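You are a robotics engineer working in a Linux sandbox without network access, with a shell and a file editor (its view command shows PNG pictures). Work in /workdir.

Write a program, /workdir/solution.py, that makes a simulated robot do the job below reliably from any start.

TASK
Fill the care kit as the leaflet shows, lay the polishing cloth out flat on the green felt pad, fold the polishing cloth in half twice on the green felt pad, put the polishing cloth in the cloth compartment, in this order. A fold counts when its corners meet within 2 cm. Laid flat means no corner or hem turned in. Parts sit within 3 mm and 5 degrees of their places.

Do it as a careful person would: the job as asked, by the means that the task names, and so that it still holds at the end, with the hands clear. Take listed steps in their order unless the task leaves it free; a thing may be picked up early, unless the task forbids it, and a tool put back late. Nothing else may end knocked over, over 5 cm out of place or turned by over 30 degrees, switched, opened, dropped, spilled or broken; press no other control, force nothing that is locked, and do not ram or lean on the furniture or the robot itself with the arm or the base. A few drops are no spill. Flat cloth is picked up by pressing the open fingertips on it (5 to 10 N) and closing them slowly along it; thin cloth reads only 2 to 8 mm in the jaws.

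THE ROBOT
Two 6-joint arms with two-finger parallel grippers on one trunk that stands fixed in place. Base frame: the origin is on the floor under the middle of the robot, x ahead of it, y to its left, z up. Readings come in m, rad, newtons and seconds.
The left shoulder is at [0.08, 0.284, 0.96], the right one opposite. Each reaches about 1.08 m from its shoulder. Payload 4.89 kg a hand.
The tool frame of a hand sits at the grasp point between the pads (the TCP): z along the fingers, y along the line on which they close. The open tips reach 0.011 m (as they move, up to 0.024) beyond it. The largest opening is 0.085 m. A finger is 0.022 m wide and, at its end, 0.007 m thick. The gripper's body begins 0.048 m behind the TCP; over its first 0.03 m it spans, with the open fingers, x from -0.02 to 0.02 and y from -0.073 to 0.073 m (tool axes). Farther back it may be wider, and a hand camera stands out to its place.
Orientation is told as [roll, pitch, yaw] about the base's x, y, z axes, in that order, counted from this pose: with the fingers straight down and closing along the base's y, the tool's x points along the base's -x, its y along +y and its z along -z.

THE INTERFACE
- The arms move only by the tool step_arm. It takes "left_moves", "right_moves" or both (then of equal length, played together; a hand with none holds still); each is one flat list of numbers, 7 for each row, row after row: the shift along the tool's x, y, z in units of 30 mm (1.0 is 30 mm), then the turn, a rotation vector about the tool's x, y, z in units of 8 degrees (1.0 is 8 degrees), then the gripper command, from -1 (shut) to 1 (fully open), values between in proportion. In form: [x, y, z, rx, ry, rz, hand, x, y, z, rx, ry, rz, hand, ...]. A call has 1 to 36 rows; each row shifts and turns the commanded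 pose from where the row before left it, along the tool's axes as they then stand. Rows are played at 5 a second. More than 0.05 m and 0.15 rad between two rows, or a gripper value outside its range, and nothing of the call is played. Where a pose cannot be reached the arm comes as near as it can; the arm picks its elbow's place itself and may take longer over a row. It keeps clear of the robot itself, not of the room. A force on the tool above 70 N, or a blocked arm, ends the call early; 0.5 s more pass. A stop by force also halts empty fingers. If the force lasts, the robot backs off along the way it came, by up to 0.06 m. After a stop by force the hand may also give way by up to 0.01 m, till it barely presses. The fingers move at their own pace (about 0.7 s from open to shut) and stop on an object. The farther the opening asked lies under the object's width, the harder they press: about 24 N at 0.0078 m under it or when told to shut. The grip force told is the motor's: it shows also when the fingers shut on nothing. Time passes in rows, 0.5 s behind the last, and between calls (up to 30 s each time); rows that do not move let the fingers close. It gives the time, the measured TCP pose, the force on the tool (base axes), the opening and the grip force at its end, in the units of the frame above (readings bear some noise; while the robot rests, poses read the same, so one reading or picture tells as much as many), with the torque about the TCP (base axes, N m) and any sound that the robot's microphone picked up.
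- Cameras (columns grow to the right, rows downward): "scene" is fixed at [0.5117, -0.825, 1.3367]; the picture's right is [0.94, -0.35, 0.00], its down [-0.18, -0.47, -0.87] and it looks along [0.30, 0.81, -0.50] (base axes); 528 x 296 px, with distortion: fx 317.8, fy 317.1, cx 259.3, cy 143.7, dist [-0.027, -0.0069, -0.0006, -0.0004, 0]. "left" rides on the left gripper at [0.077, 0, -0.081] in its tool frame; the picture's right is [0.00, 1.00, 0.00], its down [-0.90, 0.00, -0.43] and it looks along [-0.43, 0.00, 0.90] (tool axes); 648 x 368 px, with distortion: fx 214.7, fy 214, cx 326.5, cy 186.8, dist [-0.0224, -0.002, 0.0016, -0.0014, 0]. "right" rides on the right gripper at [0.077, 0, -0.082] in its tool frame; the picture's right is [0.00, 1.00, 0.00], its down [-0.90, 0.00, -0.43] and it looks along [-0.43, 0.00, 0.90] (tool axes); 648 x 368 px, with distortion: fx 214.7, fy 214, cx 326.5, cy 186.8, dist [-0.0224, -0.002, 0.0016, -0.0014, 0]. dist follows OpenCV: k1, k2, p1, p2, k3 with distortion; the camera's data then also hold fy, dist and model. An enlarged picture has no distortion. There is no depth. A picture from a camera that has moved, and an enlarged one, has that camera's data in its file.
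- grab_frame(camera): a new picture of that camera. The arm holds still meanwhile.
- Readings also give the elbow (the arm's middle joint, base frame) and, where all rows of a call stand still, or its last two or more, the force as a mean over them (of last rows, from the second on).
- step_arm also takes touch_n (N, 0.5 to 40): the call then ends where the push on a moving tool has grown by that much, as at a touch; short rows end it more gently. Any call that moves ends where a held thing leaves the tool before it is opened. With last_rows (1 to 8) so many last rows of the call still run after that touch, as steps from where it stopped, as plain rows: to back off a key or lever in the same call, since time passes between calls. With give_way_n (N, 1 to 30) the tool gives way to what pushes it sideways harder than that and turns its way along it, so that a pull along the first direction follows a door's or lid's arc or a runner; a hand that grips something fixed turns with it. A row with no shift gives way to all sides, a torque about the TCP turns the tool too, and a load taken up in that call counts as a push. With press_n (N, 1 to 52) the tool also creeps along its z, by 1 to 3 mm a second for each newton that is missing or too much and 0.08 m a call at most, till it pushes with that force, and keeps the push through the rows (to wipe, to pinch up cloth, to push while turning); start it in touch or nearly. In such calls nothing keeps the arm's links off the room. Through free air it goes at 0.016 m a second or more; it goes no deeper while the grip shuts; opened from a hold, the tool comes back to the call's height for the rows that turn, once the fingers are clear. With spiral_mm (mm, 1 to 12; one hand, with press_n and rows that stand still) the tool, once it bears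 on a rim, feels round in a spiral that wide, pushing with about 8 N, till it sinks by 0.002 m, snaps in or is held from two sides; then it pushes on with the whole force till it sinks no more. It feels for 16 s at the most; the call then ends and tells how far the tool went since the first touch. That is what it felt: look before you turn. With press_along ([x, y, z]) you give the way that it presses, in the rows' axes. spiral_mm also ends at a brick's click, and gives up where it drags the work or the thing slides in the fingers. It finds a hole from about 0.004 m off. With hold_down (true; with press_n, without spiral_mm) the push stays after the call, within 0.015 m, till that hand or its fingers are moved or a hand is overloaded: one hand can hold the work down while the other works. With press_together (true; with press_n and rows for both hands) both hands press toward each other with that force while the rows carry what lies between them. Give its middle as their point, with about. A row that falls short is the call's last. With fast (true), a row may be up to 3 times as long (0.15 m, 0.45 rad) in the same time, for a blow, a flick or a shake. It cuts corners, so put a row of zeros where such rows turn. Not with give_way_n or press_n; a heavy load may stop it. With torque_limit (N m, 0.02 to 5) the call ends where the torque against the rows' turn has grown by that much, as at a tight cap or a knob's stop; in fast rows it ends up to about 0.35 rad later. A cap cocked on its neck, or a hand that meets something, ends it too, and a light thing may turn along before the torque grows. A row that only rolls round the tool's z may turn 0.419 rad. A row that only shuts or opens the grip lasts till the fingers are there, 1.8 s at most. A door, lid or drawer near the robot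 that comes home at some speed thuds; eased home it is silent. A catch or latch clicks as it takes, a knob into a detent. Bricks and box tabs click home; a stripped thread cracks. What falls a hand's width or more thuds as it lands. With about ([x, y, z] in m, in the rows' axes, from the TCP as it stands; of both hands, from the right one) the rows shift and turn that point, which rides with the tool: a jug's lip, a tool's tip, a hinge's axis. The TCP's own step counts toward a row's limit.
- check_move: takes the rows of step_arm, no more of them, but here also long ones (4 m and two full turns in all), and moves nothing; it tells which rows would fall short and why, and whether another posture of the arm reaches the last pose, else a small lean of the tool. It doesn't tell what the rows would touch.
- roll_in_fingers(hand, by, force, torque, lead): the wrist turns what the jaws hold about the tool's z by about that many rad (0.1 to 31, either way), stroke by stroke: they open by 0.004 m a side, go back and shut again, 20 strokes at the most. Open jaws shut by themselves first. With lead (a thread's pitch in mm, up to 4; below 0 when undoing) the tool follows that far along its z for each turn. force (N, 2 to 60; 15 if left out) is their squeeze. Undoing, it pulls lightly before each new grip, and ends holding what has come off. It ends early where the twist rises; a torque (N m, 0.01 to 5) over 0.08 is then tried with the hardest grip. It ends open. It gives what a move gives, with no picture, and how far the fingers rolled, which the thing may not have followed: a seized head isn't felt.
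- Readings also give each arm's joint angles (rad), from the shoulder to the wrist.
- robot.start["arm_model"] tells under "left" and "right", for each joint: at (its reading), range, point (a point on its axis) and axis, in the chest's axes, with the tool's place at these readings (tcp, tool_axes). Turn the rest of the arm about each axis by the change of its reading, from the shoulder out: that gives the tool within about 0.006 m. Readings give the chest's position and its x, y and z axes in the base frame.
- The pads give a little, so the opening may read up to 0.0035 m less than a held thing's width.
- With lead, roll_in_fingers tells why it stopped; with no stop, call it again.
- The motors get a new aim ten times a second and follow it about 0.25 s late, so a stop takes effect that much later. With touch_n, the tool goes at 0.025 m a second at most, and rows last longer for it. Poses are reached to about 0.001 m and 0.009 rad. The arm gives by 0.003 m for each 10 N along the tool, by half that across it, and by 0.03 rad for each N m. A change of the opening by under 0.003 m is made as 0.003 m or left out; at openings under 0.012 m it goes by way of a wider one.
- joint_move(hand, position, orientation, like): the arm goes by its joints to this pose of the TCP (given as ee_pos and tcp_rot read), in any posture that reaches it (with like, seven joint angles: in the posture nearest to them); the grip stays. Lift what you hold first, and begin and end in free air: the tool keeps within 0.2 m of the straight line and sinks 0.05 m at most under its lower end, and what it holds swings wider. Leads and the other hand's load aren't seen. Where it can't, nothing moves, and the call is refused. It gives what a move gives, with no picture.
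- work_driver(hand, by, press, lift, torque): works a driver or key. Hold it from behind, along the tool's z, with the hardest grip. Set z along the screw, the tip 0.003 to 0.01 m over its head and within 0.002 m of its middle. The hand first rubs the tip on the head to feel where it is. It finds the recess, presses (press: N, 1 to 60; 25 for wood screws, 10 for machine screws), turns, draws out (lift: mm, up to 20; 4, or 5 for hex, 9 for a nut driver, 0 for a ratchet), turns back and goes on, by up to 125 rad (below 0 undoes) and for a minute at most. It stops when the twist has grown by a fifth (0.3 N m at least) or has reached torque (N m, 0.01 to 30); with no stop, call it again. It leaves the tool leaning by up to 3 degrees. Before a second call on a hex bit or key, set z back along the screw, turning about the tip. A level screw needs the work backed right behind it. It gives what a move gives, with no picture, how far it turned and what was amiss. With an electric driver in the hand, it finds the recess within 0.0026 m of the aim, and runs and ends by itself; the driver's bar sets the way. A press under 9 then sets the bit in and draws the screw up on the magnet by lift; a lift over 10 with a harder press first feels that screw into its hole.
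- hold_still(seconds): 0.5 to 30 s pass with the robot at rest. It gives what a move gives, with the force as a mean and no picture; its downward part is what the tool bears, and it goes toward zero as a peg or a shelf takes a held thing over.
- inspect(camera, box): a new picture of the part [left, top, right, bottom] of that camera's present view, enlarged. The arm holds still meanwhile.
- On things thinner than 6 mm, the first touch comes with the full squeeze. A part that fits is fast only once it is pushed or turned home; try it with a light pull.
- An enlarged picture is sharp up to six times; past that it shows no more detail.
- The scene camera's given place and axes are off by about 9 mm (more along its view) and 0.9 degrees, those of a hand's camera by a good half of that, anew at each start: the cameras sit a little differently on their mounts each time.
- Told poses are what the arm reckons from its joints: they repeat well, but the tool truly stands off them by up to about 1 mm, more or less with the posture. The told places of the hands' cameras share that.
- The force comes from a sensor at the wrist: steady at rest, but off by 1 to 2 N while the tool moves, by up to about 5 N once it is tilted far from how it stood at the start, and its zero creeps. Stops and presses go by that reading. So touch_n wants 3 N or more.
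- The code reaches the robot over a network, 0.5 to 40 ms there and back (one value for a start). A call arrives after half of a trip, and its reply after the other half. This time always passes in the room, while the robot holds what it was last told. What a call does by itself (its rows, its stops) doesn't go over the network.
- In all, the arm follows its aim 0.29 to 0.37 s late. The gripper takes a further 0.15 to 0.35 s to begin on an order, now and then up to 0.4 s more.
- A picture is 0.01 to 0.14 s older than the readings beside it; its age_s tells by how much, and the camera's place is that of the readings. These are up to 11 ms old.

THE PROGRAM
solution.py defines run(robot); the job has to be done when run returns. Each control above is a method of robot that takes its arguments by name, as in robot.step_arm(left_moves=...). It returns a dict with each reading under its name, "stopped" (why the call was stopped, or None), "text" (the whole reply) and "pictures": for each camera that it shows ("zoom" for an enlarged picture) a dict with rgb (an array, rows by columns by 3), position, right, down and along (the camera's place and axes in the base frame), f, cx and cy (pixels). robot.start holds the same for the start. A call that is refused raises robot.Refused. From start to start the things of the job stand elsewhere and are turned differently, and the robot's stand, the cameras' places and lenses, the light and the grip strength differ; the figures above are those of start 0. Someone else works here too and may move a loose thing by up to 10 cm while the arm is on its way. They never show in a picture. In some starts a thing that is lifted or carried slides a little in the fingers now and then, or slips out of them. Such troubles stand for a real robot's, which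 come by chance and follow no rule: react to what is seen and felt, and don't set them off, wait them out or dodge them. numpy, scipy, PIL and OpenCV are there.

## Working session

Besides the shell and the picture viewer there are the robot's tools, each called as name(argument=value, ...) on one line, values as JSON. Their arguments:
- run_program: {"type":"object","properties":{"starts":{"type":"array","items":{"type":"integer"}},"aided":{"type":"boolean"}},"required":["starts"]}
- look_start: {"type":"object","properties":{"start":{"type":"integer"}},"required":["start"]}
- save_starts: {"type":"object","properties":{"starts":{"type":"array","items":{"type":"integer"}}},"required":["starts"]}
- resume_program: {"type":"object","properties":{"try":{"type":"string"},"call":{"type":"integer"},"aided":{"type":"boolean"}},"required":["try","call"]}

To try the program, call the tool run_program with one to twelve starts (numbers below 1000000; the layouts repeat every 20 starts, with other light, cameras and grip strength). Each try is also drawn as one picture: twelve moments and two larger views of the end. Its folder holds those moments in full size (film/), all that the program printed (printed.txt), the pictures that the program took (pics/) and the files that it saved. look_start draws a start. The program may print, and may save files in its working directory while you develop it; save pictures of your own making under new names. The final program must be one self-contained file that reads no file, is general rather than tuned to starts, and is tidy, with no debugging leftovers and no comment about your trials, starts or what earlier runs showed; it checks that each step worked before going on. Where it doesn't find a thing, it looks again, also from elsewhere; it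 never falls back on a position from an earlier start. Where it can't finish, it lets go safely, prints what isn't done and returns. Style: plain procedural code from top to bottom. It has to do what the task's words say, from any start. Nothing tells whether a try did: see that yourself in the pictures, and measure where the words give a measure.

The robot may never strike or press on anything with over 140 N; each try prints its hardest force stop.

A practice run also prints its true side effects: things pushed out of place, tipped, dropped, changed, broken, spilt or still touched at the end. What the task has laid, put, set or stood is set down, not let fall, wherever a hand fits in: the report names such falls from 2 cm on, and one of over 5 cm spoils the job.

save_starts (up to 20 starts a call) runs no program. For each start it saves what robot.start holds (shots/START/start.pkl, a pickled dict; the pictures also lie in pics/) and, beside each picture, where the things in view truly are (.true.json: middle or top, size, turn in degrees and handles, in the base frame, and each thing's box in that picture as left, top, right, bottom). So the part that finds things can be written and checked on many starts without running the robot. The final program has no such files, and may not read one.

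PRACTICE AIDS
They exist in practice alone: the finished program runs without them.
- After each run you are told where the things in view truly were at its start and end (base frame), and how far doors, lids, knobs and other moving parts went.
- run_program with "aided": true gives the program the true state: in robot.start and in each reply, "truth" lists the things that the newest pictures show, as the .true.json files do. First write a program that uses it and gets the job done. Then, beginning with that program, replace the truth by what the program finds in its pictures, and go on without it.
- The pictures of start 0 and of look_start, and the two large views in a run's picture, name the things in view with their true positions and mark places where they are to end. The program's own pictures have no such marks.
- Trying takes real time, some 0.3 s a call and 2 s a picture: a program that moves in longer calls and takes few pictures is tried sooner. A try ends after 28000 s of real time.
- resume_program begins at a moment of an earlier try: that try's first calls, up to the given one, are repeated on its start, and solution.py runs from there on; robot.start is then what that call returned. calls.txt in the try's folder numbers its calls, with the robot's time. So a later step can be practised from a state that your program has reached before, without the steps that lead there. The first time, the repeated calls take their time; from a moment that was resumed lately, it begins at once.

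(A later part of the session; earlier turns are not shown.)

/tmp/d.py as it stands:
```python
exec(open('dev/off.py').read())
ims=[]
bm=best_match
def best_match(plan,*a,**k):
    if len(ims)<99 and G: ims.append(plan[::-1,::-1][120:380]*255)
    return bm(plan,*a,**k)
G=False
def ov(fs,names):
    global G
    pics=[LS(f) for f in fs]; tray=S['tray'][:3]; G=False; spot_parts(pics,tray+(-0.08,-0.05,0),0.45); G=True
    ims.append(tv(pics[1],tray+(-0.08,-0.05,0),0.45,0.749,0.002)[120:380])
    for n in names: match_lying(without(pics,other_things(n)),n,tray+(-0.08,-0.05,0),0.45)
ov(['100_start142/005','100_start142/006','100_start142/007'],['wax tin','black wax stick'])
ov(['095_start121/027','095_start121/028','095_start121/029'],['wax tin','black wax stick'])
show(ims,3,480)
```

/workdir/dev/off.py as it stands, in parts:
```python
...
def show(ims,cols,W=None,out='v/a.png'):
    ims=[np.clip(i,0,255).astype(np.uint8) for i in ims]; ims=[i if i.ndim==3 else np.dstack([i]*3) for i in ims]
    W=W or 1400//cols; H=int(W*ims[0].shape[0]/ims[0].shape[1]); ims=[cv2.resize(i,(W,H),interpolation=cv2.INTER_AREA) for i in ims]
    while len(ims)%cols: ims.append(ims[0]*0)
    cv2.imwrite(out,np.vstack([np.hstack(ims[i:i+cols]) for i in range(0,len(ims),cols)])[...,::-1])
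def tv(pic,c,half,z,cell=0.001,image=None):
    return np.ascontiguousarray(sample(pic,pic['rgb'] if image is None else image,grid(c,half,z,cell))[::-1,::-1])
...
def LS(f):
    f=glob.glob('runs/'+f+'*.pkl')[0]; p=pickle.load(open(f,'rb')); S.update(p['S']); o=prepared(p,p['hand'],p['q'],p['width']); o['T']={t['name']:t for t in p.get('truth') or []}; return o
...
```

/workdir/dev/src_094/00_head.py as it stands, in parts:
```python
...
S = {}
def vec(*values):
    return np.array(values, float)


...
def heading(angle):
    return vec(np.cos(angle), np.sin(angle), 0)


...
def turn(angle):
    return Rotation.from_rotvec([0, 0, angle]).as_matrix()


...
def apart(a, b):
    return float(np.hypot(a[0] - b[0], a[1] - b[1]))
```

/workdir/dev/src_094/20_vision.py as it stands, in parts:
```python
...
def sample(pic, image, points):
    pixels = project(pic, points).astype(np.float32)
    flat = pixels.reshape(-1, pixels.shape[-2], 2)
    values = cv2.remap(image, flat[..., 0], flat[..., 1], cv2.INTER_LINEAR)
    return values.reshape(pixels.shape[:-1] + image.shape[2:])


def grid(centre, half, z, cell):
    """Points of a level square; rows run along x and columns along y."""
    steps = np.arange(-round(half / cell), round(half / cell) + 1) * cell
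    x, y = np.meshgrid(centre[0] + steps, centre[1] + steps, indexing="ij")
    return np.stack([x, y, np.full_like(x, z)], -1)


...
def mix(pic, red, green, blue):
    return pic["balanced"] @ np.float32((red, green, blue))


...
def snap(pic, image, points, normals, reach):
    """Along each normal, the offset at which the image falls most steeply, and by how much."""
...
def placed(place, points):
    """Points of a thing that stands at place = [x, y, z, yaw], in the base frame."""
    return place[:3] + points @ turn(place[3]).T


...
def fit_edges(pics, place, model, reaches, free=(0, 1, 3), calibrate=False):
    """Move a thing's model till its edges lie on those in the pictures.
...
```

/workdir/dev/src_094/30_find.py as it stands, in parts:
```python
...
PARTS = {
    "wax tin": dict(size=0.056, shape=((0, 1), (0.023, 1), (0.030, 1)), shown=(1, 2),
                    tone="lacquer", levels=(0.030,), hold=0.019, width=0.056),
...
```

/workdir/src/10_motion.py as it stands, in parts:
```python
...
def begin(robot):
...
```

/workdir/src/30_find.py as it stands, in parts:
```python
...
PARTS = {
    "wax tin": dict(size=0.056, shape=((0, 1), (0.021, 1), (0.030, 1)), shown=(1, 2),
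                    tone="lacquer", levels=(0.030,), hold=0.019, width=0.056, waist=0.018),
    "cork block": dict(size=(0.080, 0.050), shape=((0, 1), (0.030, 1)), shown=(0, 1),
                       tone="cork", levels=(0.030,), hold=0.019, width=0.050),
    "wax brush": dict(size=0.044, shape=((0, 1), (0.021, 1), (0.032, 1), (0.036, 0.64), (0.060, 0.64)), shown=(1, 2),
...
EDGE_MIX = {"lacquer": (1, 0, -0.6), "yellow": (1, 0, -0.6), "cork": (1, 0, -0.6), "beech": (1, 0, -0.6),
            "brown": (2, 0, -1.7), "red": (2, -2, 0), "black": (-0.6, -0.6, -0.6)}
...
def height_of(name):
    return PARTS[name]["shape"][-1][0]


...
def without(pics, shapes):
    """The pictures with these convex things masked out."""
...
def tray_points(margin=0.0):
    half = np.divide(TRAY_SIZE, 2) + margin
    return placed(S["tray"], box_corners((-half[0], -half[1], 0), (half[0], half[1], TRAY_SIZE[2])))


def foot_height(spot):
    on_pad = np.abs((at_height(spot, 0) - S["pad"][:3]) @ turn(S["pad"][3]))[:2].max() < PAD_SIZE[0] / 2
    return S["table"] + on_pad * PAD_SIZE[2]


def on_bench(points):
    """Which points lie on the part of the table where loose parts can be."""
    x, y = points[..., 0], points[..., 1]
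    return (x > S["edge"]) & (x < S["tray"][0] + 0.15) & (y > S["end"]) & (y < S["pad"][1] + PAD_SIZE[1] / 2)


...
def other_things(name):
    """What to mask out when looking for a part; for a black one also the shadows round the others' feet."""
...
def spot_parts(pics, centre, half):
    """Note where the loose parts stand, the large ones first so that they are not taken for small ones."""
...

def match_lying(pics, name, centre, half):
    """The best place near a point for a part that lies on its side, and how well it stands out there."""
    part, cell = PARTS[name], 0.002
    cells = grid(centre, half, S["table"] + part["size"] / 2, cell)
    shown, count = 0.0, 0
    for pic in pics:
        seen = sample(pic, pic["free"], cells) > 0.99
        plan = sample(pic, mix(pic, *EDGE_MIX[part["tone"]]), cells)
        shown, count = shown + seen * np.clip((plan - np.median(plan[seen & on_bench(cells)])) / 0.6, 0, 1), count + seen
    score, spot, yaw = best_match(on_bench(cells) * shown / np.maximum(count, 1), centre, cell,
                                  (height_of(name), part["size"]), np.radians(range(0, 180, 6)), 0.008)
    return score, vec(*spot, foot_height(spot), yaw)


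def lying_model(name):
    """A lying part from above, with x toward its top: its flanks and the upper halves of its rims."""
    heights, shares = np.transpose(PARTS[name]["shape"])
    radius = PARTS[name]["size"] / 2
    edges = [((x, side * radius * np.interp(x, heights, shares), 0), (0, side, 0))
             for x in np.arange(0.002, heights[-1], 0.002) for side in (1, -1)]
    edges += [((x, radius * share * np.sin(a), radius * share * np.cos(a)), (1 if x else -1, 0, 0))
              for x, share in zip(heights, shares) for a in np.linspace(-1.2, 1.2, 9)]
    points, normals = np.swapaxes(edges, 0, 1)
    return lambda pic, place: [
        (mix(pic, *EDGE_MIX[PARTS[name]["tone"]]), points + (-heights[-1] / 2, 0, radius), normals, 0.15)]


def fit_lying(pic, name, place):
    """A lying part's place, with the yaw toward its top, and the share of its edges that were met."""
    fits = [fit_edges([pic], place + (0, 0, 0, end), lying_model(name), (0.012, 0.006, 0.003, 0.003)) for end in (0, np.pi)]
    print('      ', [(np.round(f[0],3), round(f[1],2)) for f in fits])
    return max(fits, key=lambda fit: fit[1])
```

View /workdir/v/a.png

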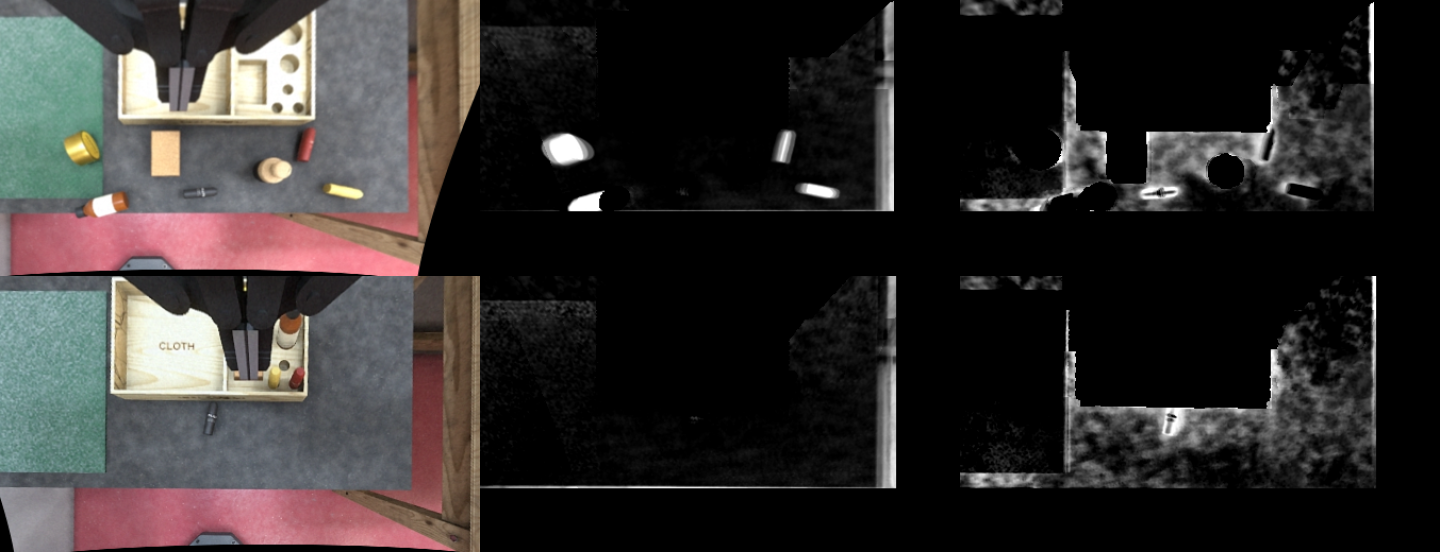

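```bash
cd /workdir; python3 - <<'E'
s=open('src/30_find.py').read()
a=s.index('    shown, count = 0.0, 0\n'); b=s.index('    return score, vec(*spot, foot_height(spot), yaw)')
s=s[:a]+'''    shown, count = 0.0, 0
    for pic in pics:
        seen = (sample(pic, pic["free"], cells) > 0.99) & on_bench(cells)
        plan = np.where(seen, sample(pic, mix(pic, *EDGE_MIX[part["tone"]]), cells), 9)
        ground = ndimage.grey_opening(plan, int((part["size"] + 0.016) / cell))
        shown, count = shown + seen * np.clip((plan - ground) / 0.6, 0, 1), count + seen
    score, spot, yaw = best_match(shown / np.maximum(count, 1), centre, cell,
                                  (height_of(name), part["size"]), np.radians(range(0, 180, 6)), 0.008)
'''+s[b:]
open('src/30_find.py','w').write(s)
E
python3 /tmp/a.py; cat > /tmp/e.py <<'E'
exec(open('dev/off.py').read())
p=LS('102_start142/008'); pl=vec(0.759,0.015,0.741,5.094)
x=np.arange(-0.02,0.0201,0.0005); a=np.linspace(-1.2,1.2,9)
pts=np.stack(np.broadcast_arrays(x[None],0.028*np.sin(a)[:,None],0.028+0.028*np.cos(a)[:,None]),-1)
for im in (mix(p,1,0,-0.6),p['tones'][...,2]):
    print(np.round(np.median(sample(p,np.ascontiguousarray(im),placed(pl,pts)),0),1))
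show([tv(p,pl,0.04,0.78,0.0001)],1,600)
E
python3 /tmp/e.py
```

```text
upright {'cork block': 4, 'wax tin': 19, 'wax brush': 2, 'oil bottle': 64}
wax tin 0.55 [ -78. -471.] 0 0.771 0.4
wax brush 0.61 [0. 1.] 90 0.77 0.5
oil bottle 0.5 [  22. -451.] 78 0.757 0.4
red wax stick 0.62 [-1. -1.] 162 0.749 0.5
yellow wax stick 0.74 [-1. -0.] 78 0.749 0.5
black wax stick 0.5 [  81. -185.] 174 0.749 0.4
upright {}
black wax stick 0.37 [ -9. -12.] 162 0.749 0.5
upright {'cork block': 1, 'wax tin': 25, 'wax brush': 1, 'oil bottle': 1, 'red wax stick': 1, 'yellow wax stick': 0, 'black wax stick': 1}
wax tin 0.43 [ 3. 11.] 0 0.768 0.4
wax brush 0.67 [ 2. -9.] 90 0.77 0.5
oil bottle 0.32 [ -5. -11.] 66 0.786 0.4
red wax stick 0.39 [ 4. -9.] 108 0.771 0.4
yellow wax stick 0.37 [  6. -16.] 108 0.771 0.4
black wax stick 0.42 [-3. 14.] 102 0.771 0.5
       [(array([ 0.655, -0.013,  0.738,  1.828]), np.float64(0.66)), (array([ 0.655, -0.016,  0.738,  4.823]), np.float64(0.4))]
close oil bottle 0.47 0.66 [-2.  1.] 105 105
       [(array([0.759, 0.015, 0.741, 1.953]), np.float64(0.8)), (array([0.759, 0.015, 0.741, 5.094]), np.float64(0.8))]
close wax tin 0.71 0.8 [-2.  1.] 112 290
       [(array([ 0.769, -0.396,  0.738,  2.901]), np.float64(0.78)), (array([ 0.769, -0.396,  0.738,  6.043]), np.float64(0.9))]
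close red wax stick 0.84 0.9 [-1.  0.] 346 348
       [(array([ 0.682, -0.464,  0.738,  1.367]), np.float64(0.76)), (array([ 0.682, -0.465,  0.738,  4.509]), np.float64(0.9))]
close yellow wax stick 0.87 0.9 [-0.  0.] 258 258
       [(array([ 0.73 , -0.162,  0.738,  3.14 ]), np.float64(0.36)), (array([ 0.727, -0.162,  0.738,  6.28 ]), np.float64(0.3))]
close black wax stick 0.38 0.36 [50. 34.] 180 276
[0.3 0.2 0.2 0.2 0.2 0.2 0.2 0.3 0.3 0.5 0.8 1.2 1.3 1.5 1.5 1.5 1.5 1.5 1.5 1.5 1.5 1.5 1.5 1.5 1.5 1.5 1.5 1.5 1.5 1.5 1.5 1.5 1.5 1.5 1.5 1.5 1.5 1.5 1.5 1.4 1.5 1.4 1.4 1.4 1.4 1.4 1.4 1.4 1.4
 1.4 1.4 1.3 1.3 1.3 1.4 1.3 1.4 1.4 1.5 1.5 1.6 1.6 1.6 1.6 1.6 1.6 1.6 1.6 1.6 1.5 1.1 0.7 0.4 0.3 0.3 0.3 0.3 0.3 0.3 0.3 0.3]
[0.3 0.3 0.3 0.3 0.2 0.2 0.2 0.2 0.2 0.2 0.3 0.5 0.6 0.7 0.7 0.7 0.7 0.7 0.7 0.7 0.7 0.7 0.7 0.7 0.7 0.7 0.7 0.7 0.7 0.7 0.7 0.7 0.7 0.7 0.7 0.7 0.7 0.7 0.7 0.7 0.7 0.7 0.7 0.6 0.6 0.6 0.6 0.6 0.7
 0.6 0.6 0.5 0.7 0.7 0.7 0.7 0.7 0.7 0.7 0.7 0.7 0.7 0.7 0.7 0.7 0.7 0.7 0.7 0.7 0.7 0.5 0.1 0.1 0.1 0.1 0.1 0.1 0.1 0.1 0.1 0.1]
```

```bash
cd /workdir; cat > /tmp/e.py <<'E'
exec(open('dev/off.py').read())
p=LS('102_start142/008'); pl=vec(0.759,0.015,0.741,5.094)
ims=[tv(p,pl,0.04,0.769,0.0002)]
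p=LS('102_start142/009'); ims.append(tv(p,vec(*p['T']['wax tin']['centre']),0.04,0.771,0.0002))
p=LS('102_start142/020'); c=vec(*p['T']['black wax stick']['centre']); p=without([p],[tray_points(0.003)])[0]
bm=best_match
def best_match(plan,*a,**k):
    ims.append(plan[::-1,::-1]*255); return bm(plan,*a,**k)
match_lying([p],'black wax stick',c,0.08); ims.append(tv(p,c,0.08,0.749,0.0004))
show(ims,4,360)
E
python3 /tmp/e.py
```

```text
(no output)
```

View /workdir/v/a.png

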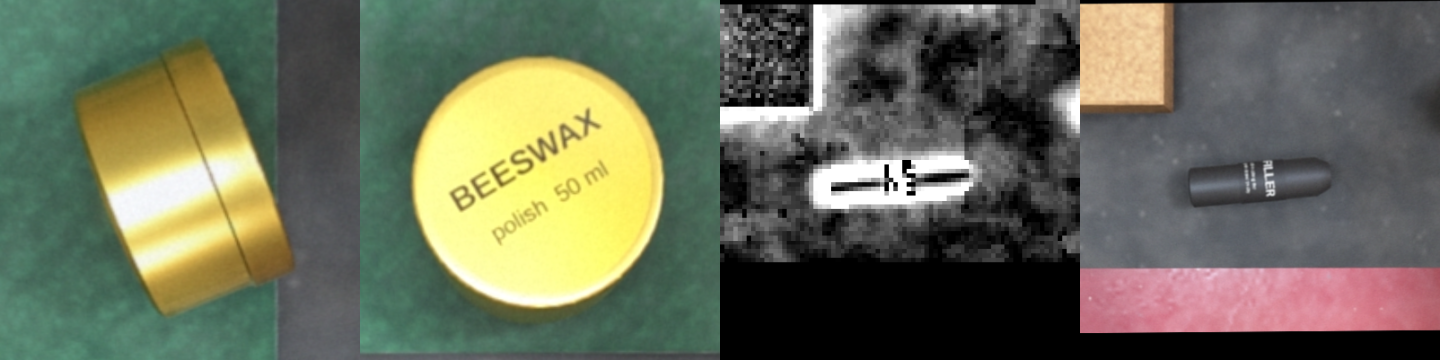

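```bash
cd /workdir; grep -l "left the tool" runs/*/log.txt | while read f; do grep -h "left the tool" $f | grep -E "pack_part|carry_part|seat_part|lower_onto|pick_part" | head -3 | while read l; do echo "$(echo $f | cut -d/ -f2) $(echo "$l" | cut -c1-110) $(grep -h -m1 survey.*tray $f | grep -o "'tray': \[[^]]*\]")"; done; done | cut -c1-190 | tail -40
```

```text
034_start51 #45 t=62.8 pack_part/carry_part r q=[0.7082, -0.0644, 0.8518, 0.164, 0.0072, -0.0008] F=[-0.4, 0.0, 0.2] w=0.0 
085_start121 #40 t=63.2 pack_part/carry_part r q=[0.7421, -0.0747, 0.8033, 0.039, 0.0018, 0.0041] F=[-0.5, -0.2, -0.6] w=0. 
085_start121 #78 t=122.3 pack_part/carry_part r q=[0.7346, -0.316, 0.8209, -0.002, 0.005, 0.002] F=[-0.7, -0.3, -1.3] w=0.0 
085_start130 #55 t=82.7 pack_part/carry_part r q=[0.8276, -0.4627, 0.8219, 0.002, -0.002, -0.003] F=[0.0, 0.0, 0.6] w=0.0 s 
095_start120 #65 t=106.0 carry_part/<genexpr> r q=[0.7588, -0.3056, 0.8398, -0.001, 0.002, 0.001] F=[0.0, 0.4, -0.2] w=0.0  
095_start121 #110 t=173.8 carry_part/<genexpr> r q=[0.7767, -0.2027, 0.8686, -0.003, 0.003, 0.004] F=[0.0, -0.1, -0.5] w=0. 
095_start128 #101 t=167.2 carry_part/<genexpr> r q=[0.8402, -0.42, 0.8642, 1.396, -0.0045, -0.0023] F=[0.7, -0.2, -0.8] w=0 
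095_start130 #30 t=45.2 carry_part/<genexpr> r q=[0.7634, -0.1987, 0.8077, -0.7, -0.0021, -0.0009] F=[0.3, 0.9, -0.5] w=0.0 
095_start134 #86 t=129.0 carry_part/<genexpr> r q=[0.7734, -0.5322, 0.8305, -0.002, 0.002, 0.004] F=[0.6, -0.2, -0.7] w=0.0 
```

```bash
cd /workdir; python3 - <<'E'
s=open('src/30_find.py').read()
a=s.index('def match_lying(')
s=s[:a]+'''def match_lying(pics, name, centre, half):
    """The best place near a point for a part that lies on its side, and how well it stands out there."""
    part, cell = PARTS[name], 0.002
    cells = grid(centre, half, S["table"] + part["size"] / 2, cell)
    shown, count = 0.0, 0
    for pic in pics:
        seen = (sample(pic, pic["free"], cells) > 0.99) & on_bench(cells)
        plan = np.where(seen, sample(pic, mix(pic, *EDGE_MIX[part["tone"]]), cells), 9)
        ground = ndimage.grey_opening(plan, int((part["size"] + 0.016) / cell))
        shown, count = shown + seen * np.clip((plan - ground) / 0.6, 0, 1), count + seen
    score, spot, yaw = best_match(ndimage.grey_closing(shown / np.maximum(count, 1), 5), centre, cell,
                                  (height_of(name), part["size"]), np.radians(range(0, 180, 6)), 0.008)
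    return score, vec(*spot, foot_height(spot), yaw)


def lying_edges(name):
    """Points and normals of a lying part's flanks and of the upper halves of its rings; x is toward its top."""
    heights, shares = np.transpose(PARTS[name]["shape"])
    radius = PARTS[name]["size"] / 2
    edges = [((x, side * radius * np.interp(x, heights, shares), 0), (0, side, 0))
             for x in np.arange(0.002, heights[-1], 0.002) for side in (1, -1)]
    edges += [((x, radius * share * np.sin(a), radius * share * np.cos(a)), (1 if x else -1, 0, 0))
              for x, share in zip(heights, shares) for a in np.linspace(-1.2, 1.2, 9)]
    points, normals = np.swapaxes(edges, 0, 1)
    return points + (-heights[-1] / 2, 0, radius), normals


def seam_depth(pic, name, place):
    """How dark a thin line runs round a lying part where a lid would begin."""
    points, normals = lying_edges(name)
    ring = points[normals[:, 0] > 0][:9]
    lines = placed(place, ring[:, None] + np.outer(np.linspace(-0.003, 0.003, 31), (1, 0, 0)))
    profile = np.median(sample(pic, pic["tones"], lines)[..., 2], 0)
    return (ndimage.grey_closing(profile, 11) - profile).max()


def fit_lying(pic, name, place):
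    """A lying part's place, with the yaw toward its top, and the share of its edges that were met."""
    edges = [(mix(pic, *EDGE_MIX[PARTS[name]["tone"]]), *lying_edges(name), 0.15)]
    fits = [fit_edges([pic], place + (0, 0, 0, end), lambda *_: edges, (0.008, 0.005, 0.003, 0.003)) for end in (0, np.pi)]
    print('      ', [(np.round(f[0],3), round(float(f[1]),2), round(float(seam_depth(pic,name,f[0])),2)) for f in fits])
    return max(fits, key=lambda fit: fit[1] + seam_depth(pic, name, fit[0]))


'''
open('src/30_find.py','w').write(s)
E
cat > /tmp/a.py <<'E'
exec(open('dev/off.py').read())
import time
def ov(fs,names):
    pics=[LS(f) for f in fs]; T={}
    for p in pics: T.update(p['T'])
    tray=S['tray'][:3]; spot_parts(pics,tray+(-0.08,-0.05,0),0.45); print('upright',{n:round(apart(p,T[n]['centre'])*1000) for n,p in S['loose'].items()})
    for n in names:
        ps=without(pics,other_things(n)); out=[]
        for k in range(3):
            sc,pl=match_lying(ps,n,tray+(-0.08,-0.05,0),0.45); out.append((round(sc,2),round(apart(pl,T[n]['centre'])*1000)))
            ps=without(ps,[placed(pl,lying_edges(n)[0])])
        print(n,out)
R=[n for n in PARTS if n!='cork block']
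ov(['100_start142/005','100_start142/006','100_start142/007'],R)
ov(['095_start121/027','095_start121/028','095_start121/029'],['black wax stick'])
ov(['095_start130/014','095_start130/015','095_start130/016'],R)
for k,n,yaw in zip((4,8,12,16,20),("oil bottle","wax tin","red wax stick","yellow wax stick","black wax stick"),(105,290,348,258,276)):
    p=LS(f'102_start142/{k:03d}'); c=vec(*p['T'][n]['centre']); p=without([p],other_things(n))[0]; sc,pl=match_lying([p],n,c,0.08); pl,met=fit_lying(p,n,pl); print('close',n,round(sc,2),round(met,2),np.round((pl[:2]-c[:2])*1000),round(np.degrees(pl[3]))%360,yaw)
for k,n in zip((5,9,13,17,21),("oil bottle","wax tin","red wax stick","yellow wax stick","black wax stick")):
    p=LS(f'102_start142/{k:03d}'); c=vec(*p['T'][n]['centre']); sc,pl=match_lying([p],n,c,0.08); pl,met=fit_lying(p,n,pl); print('upright close',n,round(sc,2),round(met,2))
E
python3 /tmp/a.py
```

```text
upright {'cork block': 4, 'wax tin': 19, 'wax brush': 2, 'oil bottle': 64}
wax tin [(0.54, 478), (0.45, 407), (0.42, 19)]
wax brush [(0.61, 1), (0.42, 87), (0.41, 145)]
oil bottle [(0.49, 452), (0.46, 393), (0.44, 12)]
red wax stick [(0.62, 1), (0.32, 444), (0.24, 377)]
yellow wax stick [(0.73, 1), (0.72, 110), (0.14, 464)]
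black wax stick [(0.47, 202), (0.42, 1), (0.29, 222)]
upright {}
black wax stick [(0.36, 383), (0.37, 325), (0.32, 12)]
upright {'cork block': 1, 'wax tin': 25, 'wax brush': 1, 'oil bottle': 1, 'red wax stick': 1, 'yellow wax stick': 0, 'black wax stick': 1}
wax tin [(0.43, 12), (0.32, 28), (0.11, 495)]
wax brush [(0.67, 9), (0.12, 402), (0.08, 77)]
oil bottle [(0.32, 14), (0.13, 371), (0.13, 387)]
red wax stick [(0.39, 9), (0.2, 21), (0.07, 433)]
yellow wax stick [(0.36, 17), (0.18, 18), (0.07, 300)]
black wax stick [(0.42, 15), (0.23, 355), (0.18, 336)]
       [(array([ 0.655, -0.013,  0.738,  1.828]), 0.66, 0.03), (array([ 0.655, -0.016,  0.738,  4.823]), 0.38, 0.01)]
close oil bottle 0.46 0.66 [-2.  1.] 105 105
       [(array([0.759, 0.015, 0.741, 1.952]), 0.8, 0.01), (array([0.759, 0.015, 0.741, 5.094]), 0.8, 0.13)]
close wax tin 0.68 0.8 [-2.  1.] 292 290
       [(array([ 0.769, -0.396,  0.738,  2.901]), 0.78, 0.01), (array([ 0.769, -0.396,  0.738,  6.043]), 0.9, 0.02)]
close red wax stick 0.81 0.9 [-1.  0.] 346 348
       [(array([ 0.682, -0.464,  0.738,  1.367]), 0.76, 0.0), (array([ 0.682, -0.465,  0.738,  4.509]), 0.9, 0.0)]
close yellow wax stick 0.85 0.9 [-0.  0.] 258 258
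       [(array([ 0.679, -0.195,  0.738,  1.663]), 0.68, 0.04), (array([ 0.678, -0.186,  0.738,  4.803]), 0.63, 0.02)]
close black wax stick 0.47 0.68 [-1.  1.] 95 276
       [(array([ 0.742, -0.005,  0.741,  0.462]), 0.25, 0.02), (array([ 0.735, -0.007,  0.741,  3.398]), 0.16, 0.02)]
upright close oil bottle 0.44 0.25
       [(array([0.703, 0.061, 0.741, 1.712]), 0.42, 0.31), (array([0.703, 0.059, 0.741, 4.789]), 0.35, 0.02)]
upright close wax tin 0.53 0.42
       [(array([0.712, 0.052, 0.741, 3.096]), 0.28, 0.04), (array([0.706, 0.053, 0.741, 6.283]), 0.31, 0.01)]
upright close red wax stick 0.36 0.31
       [(array([0.722, 0.052, 0.741, 3.051]), 0.26, 0.01), (array([0.723, 0.051, 0.741, 6.164]), 0.16, 0.01)]
upright close yellow wax stick 0.5 0.26
       [(array([0.698, 0.07 , 0.741, 1.763]), 0.37, 0.03), (array([0.697, 0.071, 0.741, 4.924]), 0.38, 0.01)]
upright close black wax stick 0.32 0.38
```

```bash
cd /workdir; python3 - <<'E'
s=open('src/30_find.py').read()
s=s.replace('''        ground = ndimage.grey_opening(plan, int((part["size"] + 0.016) / cell))
''','''        ground = np.max([ndimage.grey_opening(plan, size) for size in ((wide, wide), (1, long), (long, 1))], 0)
''')
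s=s.replace('''    shown, count = 0.0, 0
''','''    wide, long = int((part["size"] + 0.02) / cell), int((part["size"] + height_of(name) + 0.02) / cell)
    shown, count = 0.0, 0
''')
a=s.index('def fit_lying(')
s=s[:a]+'''def fit_lying(pic, name, place):
    """A lying part's place, with the yaw toward its top, and how well its edges show there."""
    image, (points, normals) = mix(pic, *EDGE_MIX[PARTS[name]["tone"]]), lying_edges(name)

    def shown(trial):
        inside, outside = (sample(pic, image, placed(trial, points + side * normals)[None]) for side in (-0.0008, 0.0008))
        return np.clip((inside - outside) / 0.25, 0, 1).mean()

    ends = []
    for yaw in (place[3], place[3] + np.pi):
        fit = fit_edges([pic], vec(*place[:3], yaw), lambda *_: [(image, points, normals, 0.15)], (0.008, 0.005, 0.003))[0]
        ends.append(max((fit + np.r_[by * heading(fit[3]), 0] for by in np.arange(-0.012, 0.0121, 0.0005)), key=shown))
    print('      ', [(np.round(f,3), round(float(shown(f)),2), round(float(seam_depth(pic,name,f)),2)) for f in ends])
    best = max(ends, key=lambda end: shown(end) + seam_depth(pic, name, end))
    return best, shown(best)


'''
open('src/30_find.py','w').write(s)
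E
python3 /tmp/a.py; sed -i 's/\[.wax tin.,.black wax stick.\]/["black wax stick"]/' /tmp/d.py; sed -i 's/show(ims,3,480)/show(ims,2,700)/' /tmp/d.py; python3 /tmp/d.py
```

```text
upright {'cork block': 4, 'wax tin': 19, 'wax brush': 2, 'oil bottle': 64}
wax tin [(0.57, 478), (0.47, 407), (0.42, 16)]
wax brush [(0.63, 7), (0.43, 87), (0.42, 145)]
oil bottle [(0.51, 452), (0.47, 397), (0.42, 26)]
red wax stick [(0.63, 1), (0.24, 377), (0.16, 109)]
yellow wax stick [(0.76, 1), (0.74, 110), (0.11, 466)]
black wax stick [(0.4, 1), (0.23, 245), (0.22, 264)]
upright {}
black wax stick [(0.31, 18), (0.23, 343), (0.22, 429)]
upright {'cork block': 1, 'wax tin': 25, 'wax brush': 1, 'oil bottle': 1, 'red wax stick': 1, 'yellow wax stick': 0, 'black wax stick': 1}
wax tin [(0.27, 28), (0.05, 290), (0.05, 257)]
wax brush [(0.66, 9), (0.04, 691), (0.04, 616)]
oil bottle [(0.31, 2), (0.04, 335), (0.04, 8)]
red wax stick [(0.39, 9), (0.17, 22), (0.06, 431)]
yellow wax stick [(0.37, 17), (0.18, 18), (0.05, 31)]
black wax stick [(0.45, 17), (0.15, 355), (0.14, 380)]
       [(array([ 0.661, -0.03 ,  0.738,  1.758]), 0.44, 0.0), (array([ 0.663, -0.042,  0.738,  4.969]), 0.6, 0.04)]
close oil bottle 0.29 0.6 [  6. -28.] 285 105
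       [(array([0.759, 0.015, 0.741, 1.953]), 0.82, 0.01), (array([0.758, 0.016, 0.741, 5.094]), 0.82, 0.13)]
close wax tin 0.75 0.82 [-3.  2.] 292 290
       [(array([ 0.768, -0.395,  0.738,  2.901]), 0.88, 0.01), (array([ 0.77 , -0.396,  0.738,  6.043]), 0.9, 0.04)]
close red wax stick 0.82 0.9 [ 0. -0.] 346 348
       [(array([ 0.682, -0.463,  0.738,  1.367]), 0.82, 0.0), (array([ 0.682, -0.465,  0.738,  4.509]), 0.9, 0.0)]
close yellow wax stick 0.87 0.9 [-0.  0.] 258 258
       [(array([ 0.678, -0.186,  0.738,  1.662]), 0.73, 0.05), (array([ 0.679, -0.196,  0.738,  4.804]), 0.77, 0.02)]
close black wax stick 0.58 0.77 [-1. -0.] 275 276
       [(array([0.749, 0.019, 0.741, 1.951]), 0.26, 0.06), (array([0.751, 0.015, 0.741, 4.965]), 0.34, 0.21)]
upright close oil bottle 0.38 0.34
       [(array([0.704, 0.054, 0.741, 1.762]), 0.53, 0.0), (array([0.704, 0.052, 0.741, 4.795]), 0.54, 0.19)]
upright close wax tin 0.55 0.54
       [(array([0.723, 0.049, 0.741, 2.959]), 0.61, 0.02), (array([0.722, 0.048, 0.741, 6.057]), 0.5, 0.01)]
upright close red wax stick 0.39 0.61
       [(array([0.723, 0.05 , 0.741, 2.99 ]), 0.5, 0.04), (array([0.724, 0.052, 0.741, 6.211]), 0.33, 0.02)]
upright close yellow wax stick 0.5 0.5
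       [(array([0.699, 0.068, 0.741, 1.842]), 0.37, 0.03), (array([0.698, 0.068, 0.741, 5.027]), 0.38, 0.03)]
upright close black wax stick 0.33 0.38
```

View /workdir/v/a.png

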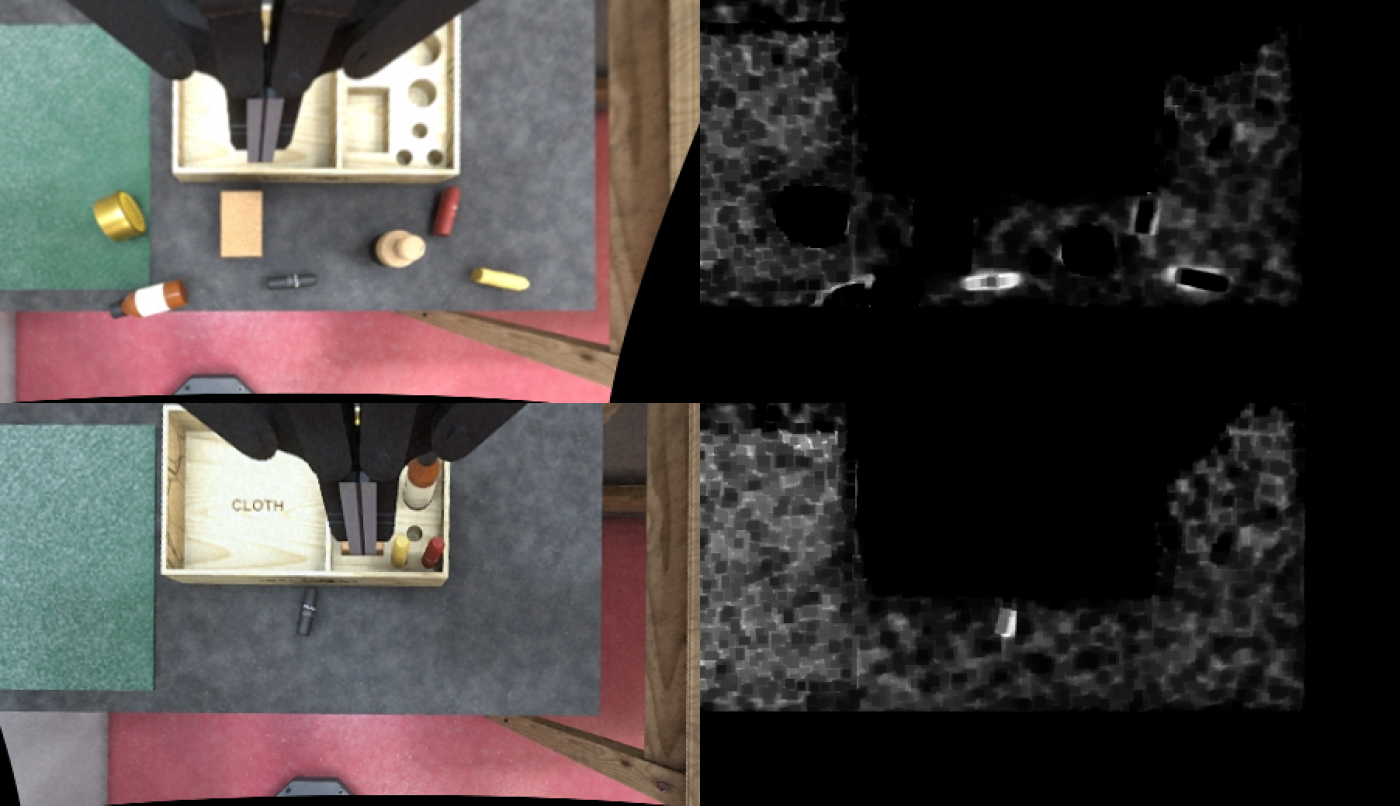

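```bash
cd /workdir; python3 - <<'E'
s=open('src/30_find.py').read()
a=s.index('        plan = np.where(seen, sample(pic, mix(pic, *EDGE'); b=s.index('        shown, count = shown + seen')
s=s[:a]+'''        plan = sample(pic, mix(pic, *EDGE_MIX[part["tone"]]), cells)
        ground = np.max([ndimage.grey_opening(np.where(seen, plan, unseen), size)
                         for size, unseen in (((wide, wide), 9), ((1, long), -9), ((long, 1), -9))], 0)
'''+s[b:]
a=s.index('def fit_lying(')
s=s[:a]+'''def fit_lying(pic, name, place):
    """A lying part's place, with the yaw toward its top, and the share of its edges that were met."""
    image, (points, normals) = mix(pic, *EDGE_MIX[PARTS[name]["tone"]]), lying_edges(name)

    def fit(start, reaches):
        return fit_edges([pic], start, lambda *_: [(image, points, normals, 0.15)], reaches)

    fits = []
    for yaw in (place[3], place[3] + np.pi):
        rough = fit(vec(*place[:3], yaw), (0.008, 0.005, 0.003))[0]
        fits += [fit(rough + np.r_[by * heading(rough[3]), 0], (0.002, 0.002)) for by in np.linspace(-0.012, 0.012, 9)]
    print('      ', [round(float(f[1]+seam_depth(pic,name,f[0])),2) for f in fits])
    return max(fits, key=lambda found: found[1] + seam_depth(pic, name, found[0]))


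'''
open('src/30_find.py','w').write(s)
E
time python3 /tmp/a.py
```

```text
upright {'cork block': 4, 'wax tin': 19, 'wax brush': 2, 'oil bottle': 64}
wax tin [(0.55, 478), (0.47, 407), (0.44, 108)]
wax brush [(0.61, 1), (0.43, 87), (0.41, 145)]
oil bottle [(0.49, 452), (0.47, 401), (0.46, 12)]
red wax stick [(0.61, 1), (0.32, 444), (0.24, 378)]
yellow wax stick [(0.74, 1), (0.73, 110), (0.15, 463)]
black wax stick [(0.47, 202), (0.41, 1), (0.26, 270)]
upright {}
black wax stick [(0.32, 12), (0.45, 15), (0.23, 429)]
upright {'cork block': 1, 'wax tin': 25, 'wax brush': 1, 'oil bottle': 1, 'red wax stick': 1, 'yellow wax stick': 0, 'black wax stick': 1}
wax tin [(0.44, 12), (0.31, 26), (0.1, 509)]
wax brush [(0.68, 9), (0.13, 402), (0.06, 191)]
oil bottle [(0.32, 5), (0.11, 132), (0.1, 433)]
red wax stick [(0.39, 9), (0.2, 21), (0.06, 358)]
yellow wax stick [(0.37, 17), (0.19, 18), (0.07, 298)]
black wax stick [(0.39, 15), (0.21, 288), (0.18, 486)]
       [0.36, 0.4, 0.41, 0.43, 0.46, 0.49, 0.52, 0.56, 0.65, 0.32, 0.33, 0.35, 0.41, 0.38, 0.42, 0.39, 0.27, 0.37]
close oil bottle 0.49 0.62 [-1. -2.] 105 105
       [0.57, 0.48, 0.38, 0.61, 0.85, 0.79, 0.41, 0.37, 0.35, 0.23, 0.25, 0.38, 0.94, 0.97, 0.75, 0.47, 0.6, 0.37]
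close wax tin 0.72 0.84 [-2.  1.] 292 290
       [0.56, 0.51, 0.56, 0.78, 0.79, 0.7, 0.71, 0.8, 0.77, 0.64, 0.64, 0.62, 0.9, 0.92, 0.92, 0.81, 0.64, 0.66]
close red wax stick 0.82 0.9 [-1.  0.] 346 348
       [0.47, 0.51, 0.53, 0.58, 0.76, 0.75, 0.7, 0.74, 0.74, 0.52, 0.56, 0.59, 0.86, 0.9, 0.71, 0.69, 0.63, 0.64]
close yellow wax stick 0.86 0.9 [-0.  0.] 258 258
       [0.55, 0.69, 0.66, 0.77, 0.86, 0.74, 0.64, 0.61, 0.62, 0.75, 0.74, 0.73, 0.63, 0.65, 0.66, 0.63, 0.8, 0.8]
close black wax stick 0.55 0.79 [-2. 10.] 95 276
       [0.29, 0.29, 0.33, 0.35, 0.3, 0.23, 0.21, 0.22, 0.21, 0.23, 0.19, 0.24, 0.18, 0.18, 0.19, 0.17, 0.22, 0.2]
upright close oil bottle 0.42 0.24
       [0.45, 0.42, 0.51, 0.73, 0.84, 0.81, 0.62, 0.36, 0.16, 0.38, 0.26, 0.28, 0.33, 0.44, 0.46, 0.49, 0.54, 0.57]
upright close wax tin 0.54 0.49
       [0.28, 0.33, 0.31, 0.49, 0.34, 0.43, 0.38, 0.4, 0.39, 0.36, 0.26, 0.29, 0.37, 0.4, 0.38, 0.33, 0.28, 0.31]
upright close red wax stick 0.37 0.45
       [0.27, 0.27, 0.26, 0.39, 0.38, 0.42, 0.36, 0.26, 0.32, 0.27, 0.29, 0.27, 0.3, 0.27, 0.27, 0.28, 0.27, 0.25]
upright close yellow wax stick 0.5 0.28
       [0.27, 0.26, 0.28, 0.33, 0.32, 0.29, 0.33, 0.35, 0.42, 0.32, 0.39, 0.38, 0.6, 0.33, 0.28, 0.24, 0.28, 0.26]
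upright close black wax stick 0.32 0.31
real	0m23.719s
user	0m22.757s
sys	0m1.433s
```

```bash
cd /workdir; python3 - <<'E'
s=open('src/30_find.py').read()
a=s.index('def fit_lying(')
s=s[:a]+'''def fit_lying(pic, name, place):
    """A lying part's place, with the yaw toward its top, and the share of its edges that were met.

    Edges that are much fainter than its flanks are taken for those of its shadow.
    """
    image, (points, normals) = mix(pic, *EDGE_MIX[PARTS[name]["tone"]]), lying_edges(name)

    def fit(start, least, reaches):
        return fit_edges([pic], start, lambda *_: [(image, points, normals, least)], reaches)

    fits = []
    for yaw in (place[3], place[3] + np.pi):
        rough = fit(vec(*place[:3], yaw), 0.15, (0.008, 0.005, 0.003))[0]
        falls = snap(pic, image, placed(rough, points), normals @ turn(rough[3]).T, 0.002)[1]
        least = np.clip(0.5 * np.median(falls), 0.15, 0.4)
        fits += [fit(rough + np.r_[by * heading(rough[3]), 0], least, (0.002, 0.002)) for by in np.linspace(-0.018, 0.018, 13)]
    print('      ', np.round(np.percentile(falls,(10,25,50,75)),2),[int(100*(f[1]+seam_depth(pic,name,f[0]))) for f in fits])
    return max(fits, key=lambda found: found[1] + seam_depth(pic, name, found[0]))


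'''
open('src/30_find.py','w').write(s)
E
sed -i 's/^ov(/#ov(/' /tmp/a.py; time python3 /tmp/a.py
```

```text
       [-0.    0.02  0.18  1.29] [24, 27, 34, 40, 40, 40, 45, 45, 52, 54, 64, 69, 67, 33, 35, 31, 32, 34, 41, 37, 42, 39, 26, 37, 40, 42]
close oil bottle 0.49 0.67 [-2.  1.] 105 105
       [0.08 0.45 0.56 0.98] [68, 42, 46, 47, 38, 48, 81, 77, 40, 33, 34, 14, 13, 19, 12, 24, 17, 37, 90, 93, 61, 42, 60, 33, 28, 28]
close wax tin 0.72 0.8 [-2.  1.] 292 290
       [0.58 1.43 1.67 2.04] [53, 53, 48, 51, 55, 58, 79, 68, 70, 79, 77, 56, 50, 48, 46, 56, 57, 60, 89, 91, 75, 82, 64, 63, 51, 48]
close red wax stick 0.82 0.9 [-1.  0.] 346 348
       [0.5  1.04 1.14 1.18] [39, 45, 47, 50, 53, 57, 76, 68, 66, 74, 62, 54, 53, 44, 48, 51, 56, 58, 62, 90, 69, 68, 63, 55, 50, 47]
close yellow wax stick 0.86 0.9 [-0.  0.] 258 258
       [0.   0.12 0.41 0.58] [47, 51, 54, 64, 64, 66, 70, 65, 56, 51, 51, 43, 52, 80, 106, 73, 74, 74, 62, 61, 59, 61, 77, 77, 65, 58]
close black wax stick 0.55 0.48 [-3. 24.] 275 276
       [-0.    0.    0.03  0.08] [16, 19, 29, 29, 32, 34, 29, 23, 21, 22, 20, 15, 33, 31, 29, 22, 19, 23, 18, 17, 19, 16, 21, 20, 13, 12]
upright close oil bottle 0.42 0.24
       [-0.    0.    0.2   0.75] [40, 38, 44, 42, 50, 72, 84, 80, 61, 35, 16, 3, 3, 15, 37, 38, 25, 28, 33, 43, 46, 48, 54, 56, 50, 31]
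upright close wax tin 0.54 0.49
       [0.02 0.07 0.16 1.3 ] [17, 17, 21, 20, 22, 44, 38, 36, 32, 35, 37, 32, 17, 37, 35, 35, 25, 29, 36, 40, 38, 33, 28, 30, 25, 27]
upright close red wax stick 0.37 0.4
       [0.   0.01 0.05 0.78] [16, 16, 27, 26, 26, 39, 38, 41, 35, 26, 32, 29, 24, 40, 39, 26, 28, 27, 29, 27, 26, 28, 26, 24, 18, 18]
upright close yellow wax stick 0.5 0.28
       [0.02 0.06 0.12 0.23] [34, 36, 27, 26, 28, 32, 31, 28, 33, 34, 41, 37, 38, 31, 38, 32, 39, 37, 59, 33, 27, 24, 27, 25, 23, 21]
upright close black wax stick 0.32 0.31
real	0m2.490s
user	0m2.609s
sys	0m0.075s
```

```bash
cd /workdir; python3 - <<'E'
s=open('src/30_find.py').read()
a=s.index('def seam_depth('); b=s.index('def fit_lying(')
s=s[:a]+'''def seam_depth(pic, name, place):
    """How dark the line is at which a lying part's lid should begin."""
    if "seam" not in PARTS[name]:
        return 0.0
    radius, seam = PARTS[name]["size"] / 2, PARTS[name]["seam"] - height_of(name) / 2
    lines = np.array([[(seam + x, radius * np.sin(a), radius * (1 + np.cos(a))) for x in np.linspace(-0.002, 0.002, 21)]
                      for a in np.linspace(-1.2, 1.2, 15)])
    profile = np.median(sample(pic, pic["tones"], placed(place, lines))[..., 2], 0)
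    return (ndimage.grey_closing(profile, 11) - profile).max()


'''+s[b:]
s=s.replace('width=0.056, waist=0.018)','width=0.056, waist=0.018, seam=0.021)').replace('shape=((0, 1), (0.021, 1), (0.030, 1))','shape=((0, 1), (0.023, 1), (0.030, 1))')
s=s.replace('np.clip(0.5 * np.median(falls), 0.15, 0.4)','np.clip(0.7 * np.median(falls), 0.15, 0.35)')
open('src/30_find.py','w').write(s)
E
python3 /tmp/a.py | head -10; cat > /tmp/e.py <<'E'
exec(open('dev/off.py').read())
p=LS('102_start142/020'); c=vec(*p['T']['black wax stick']['centre'])
a=tv(p,c,0.05,0.747,0.0002); b=tv(p,c,0.05,0.747,0.0002,mix(p,.33,.33,.33))
show([a,b*200],2,500)
E
python3 /tmp/e.py
```

```text
       [-0.    0.02  0.18  1.29] [23, 26, 30, 35, 39, 39, 44, 42, 46, 51, 59, 64, 62, 33, 34, 30, 31, 34, 40, 37, 41, 28, 26, 34, 39, 40]
close oil bottle 0.49 0.64 [-2.  1.] 105 105
       [0.04 0.45 0.58 0.98] [24, 26, 45, 32, 35, 46, 80, 69, 72, 64, 24, 19, 13, 26, 14, 22, 17, 25, 84, 98, 56, 93, 91, 37, 26, 26]
close wax tin 0.72 0.8 [-2.  1.] 292 290
       [0.58 1.43 1.67 2.04] [44, 44, 49, 50, 55, 75, 78, 66, 68, 70, 67, 52, 49, 47, 45, 52, 56, 59, 87, 89, 68, 62, 60, 59, 48, 45]
close red wax stick 0.82 0.9 [-1.  0.] 346 348
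       [0.5  1.04 1.14 1.18] [39, 44, 47, 50, 52, 57, 75, 72, 67, 70, 57, 52, 50, 43, 48, 51, 56, 58, 62, 89, 67, 66, 60, 52, 48, 45]
close yellow wax stick 0.86 0.9 [-0.  0.] 258 258
       [0.   0.12 0.41 0.58] [44, 48, 51, 56, 58, 60, 59, 50, 48, 43, 41, 37, 44, 43, 43, 37, 47, 42, 44, 50, 52, 57, 73, 73, 60, 50]
close black wax stick 0.55 0.74 [-1. -0.] 275 276
```

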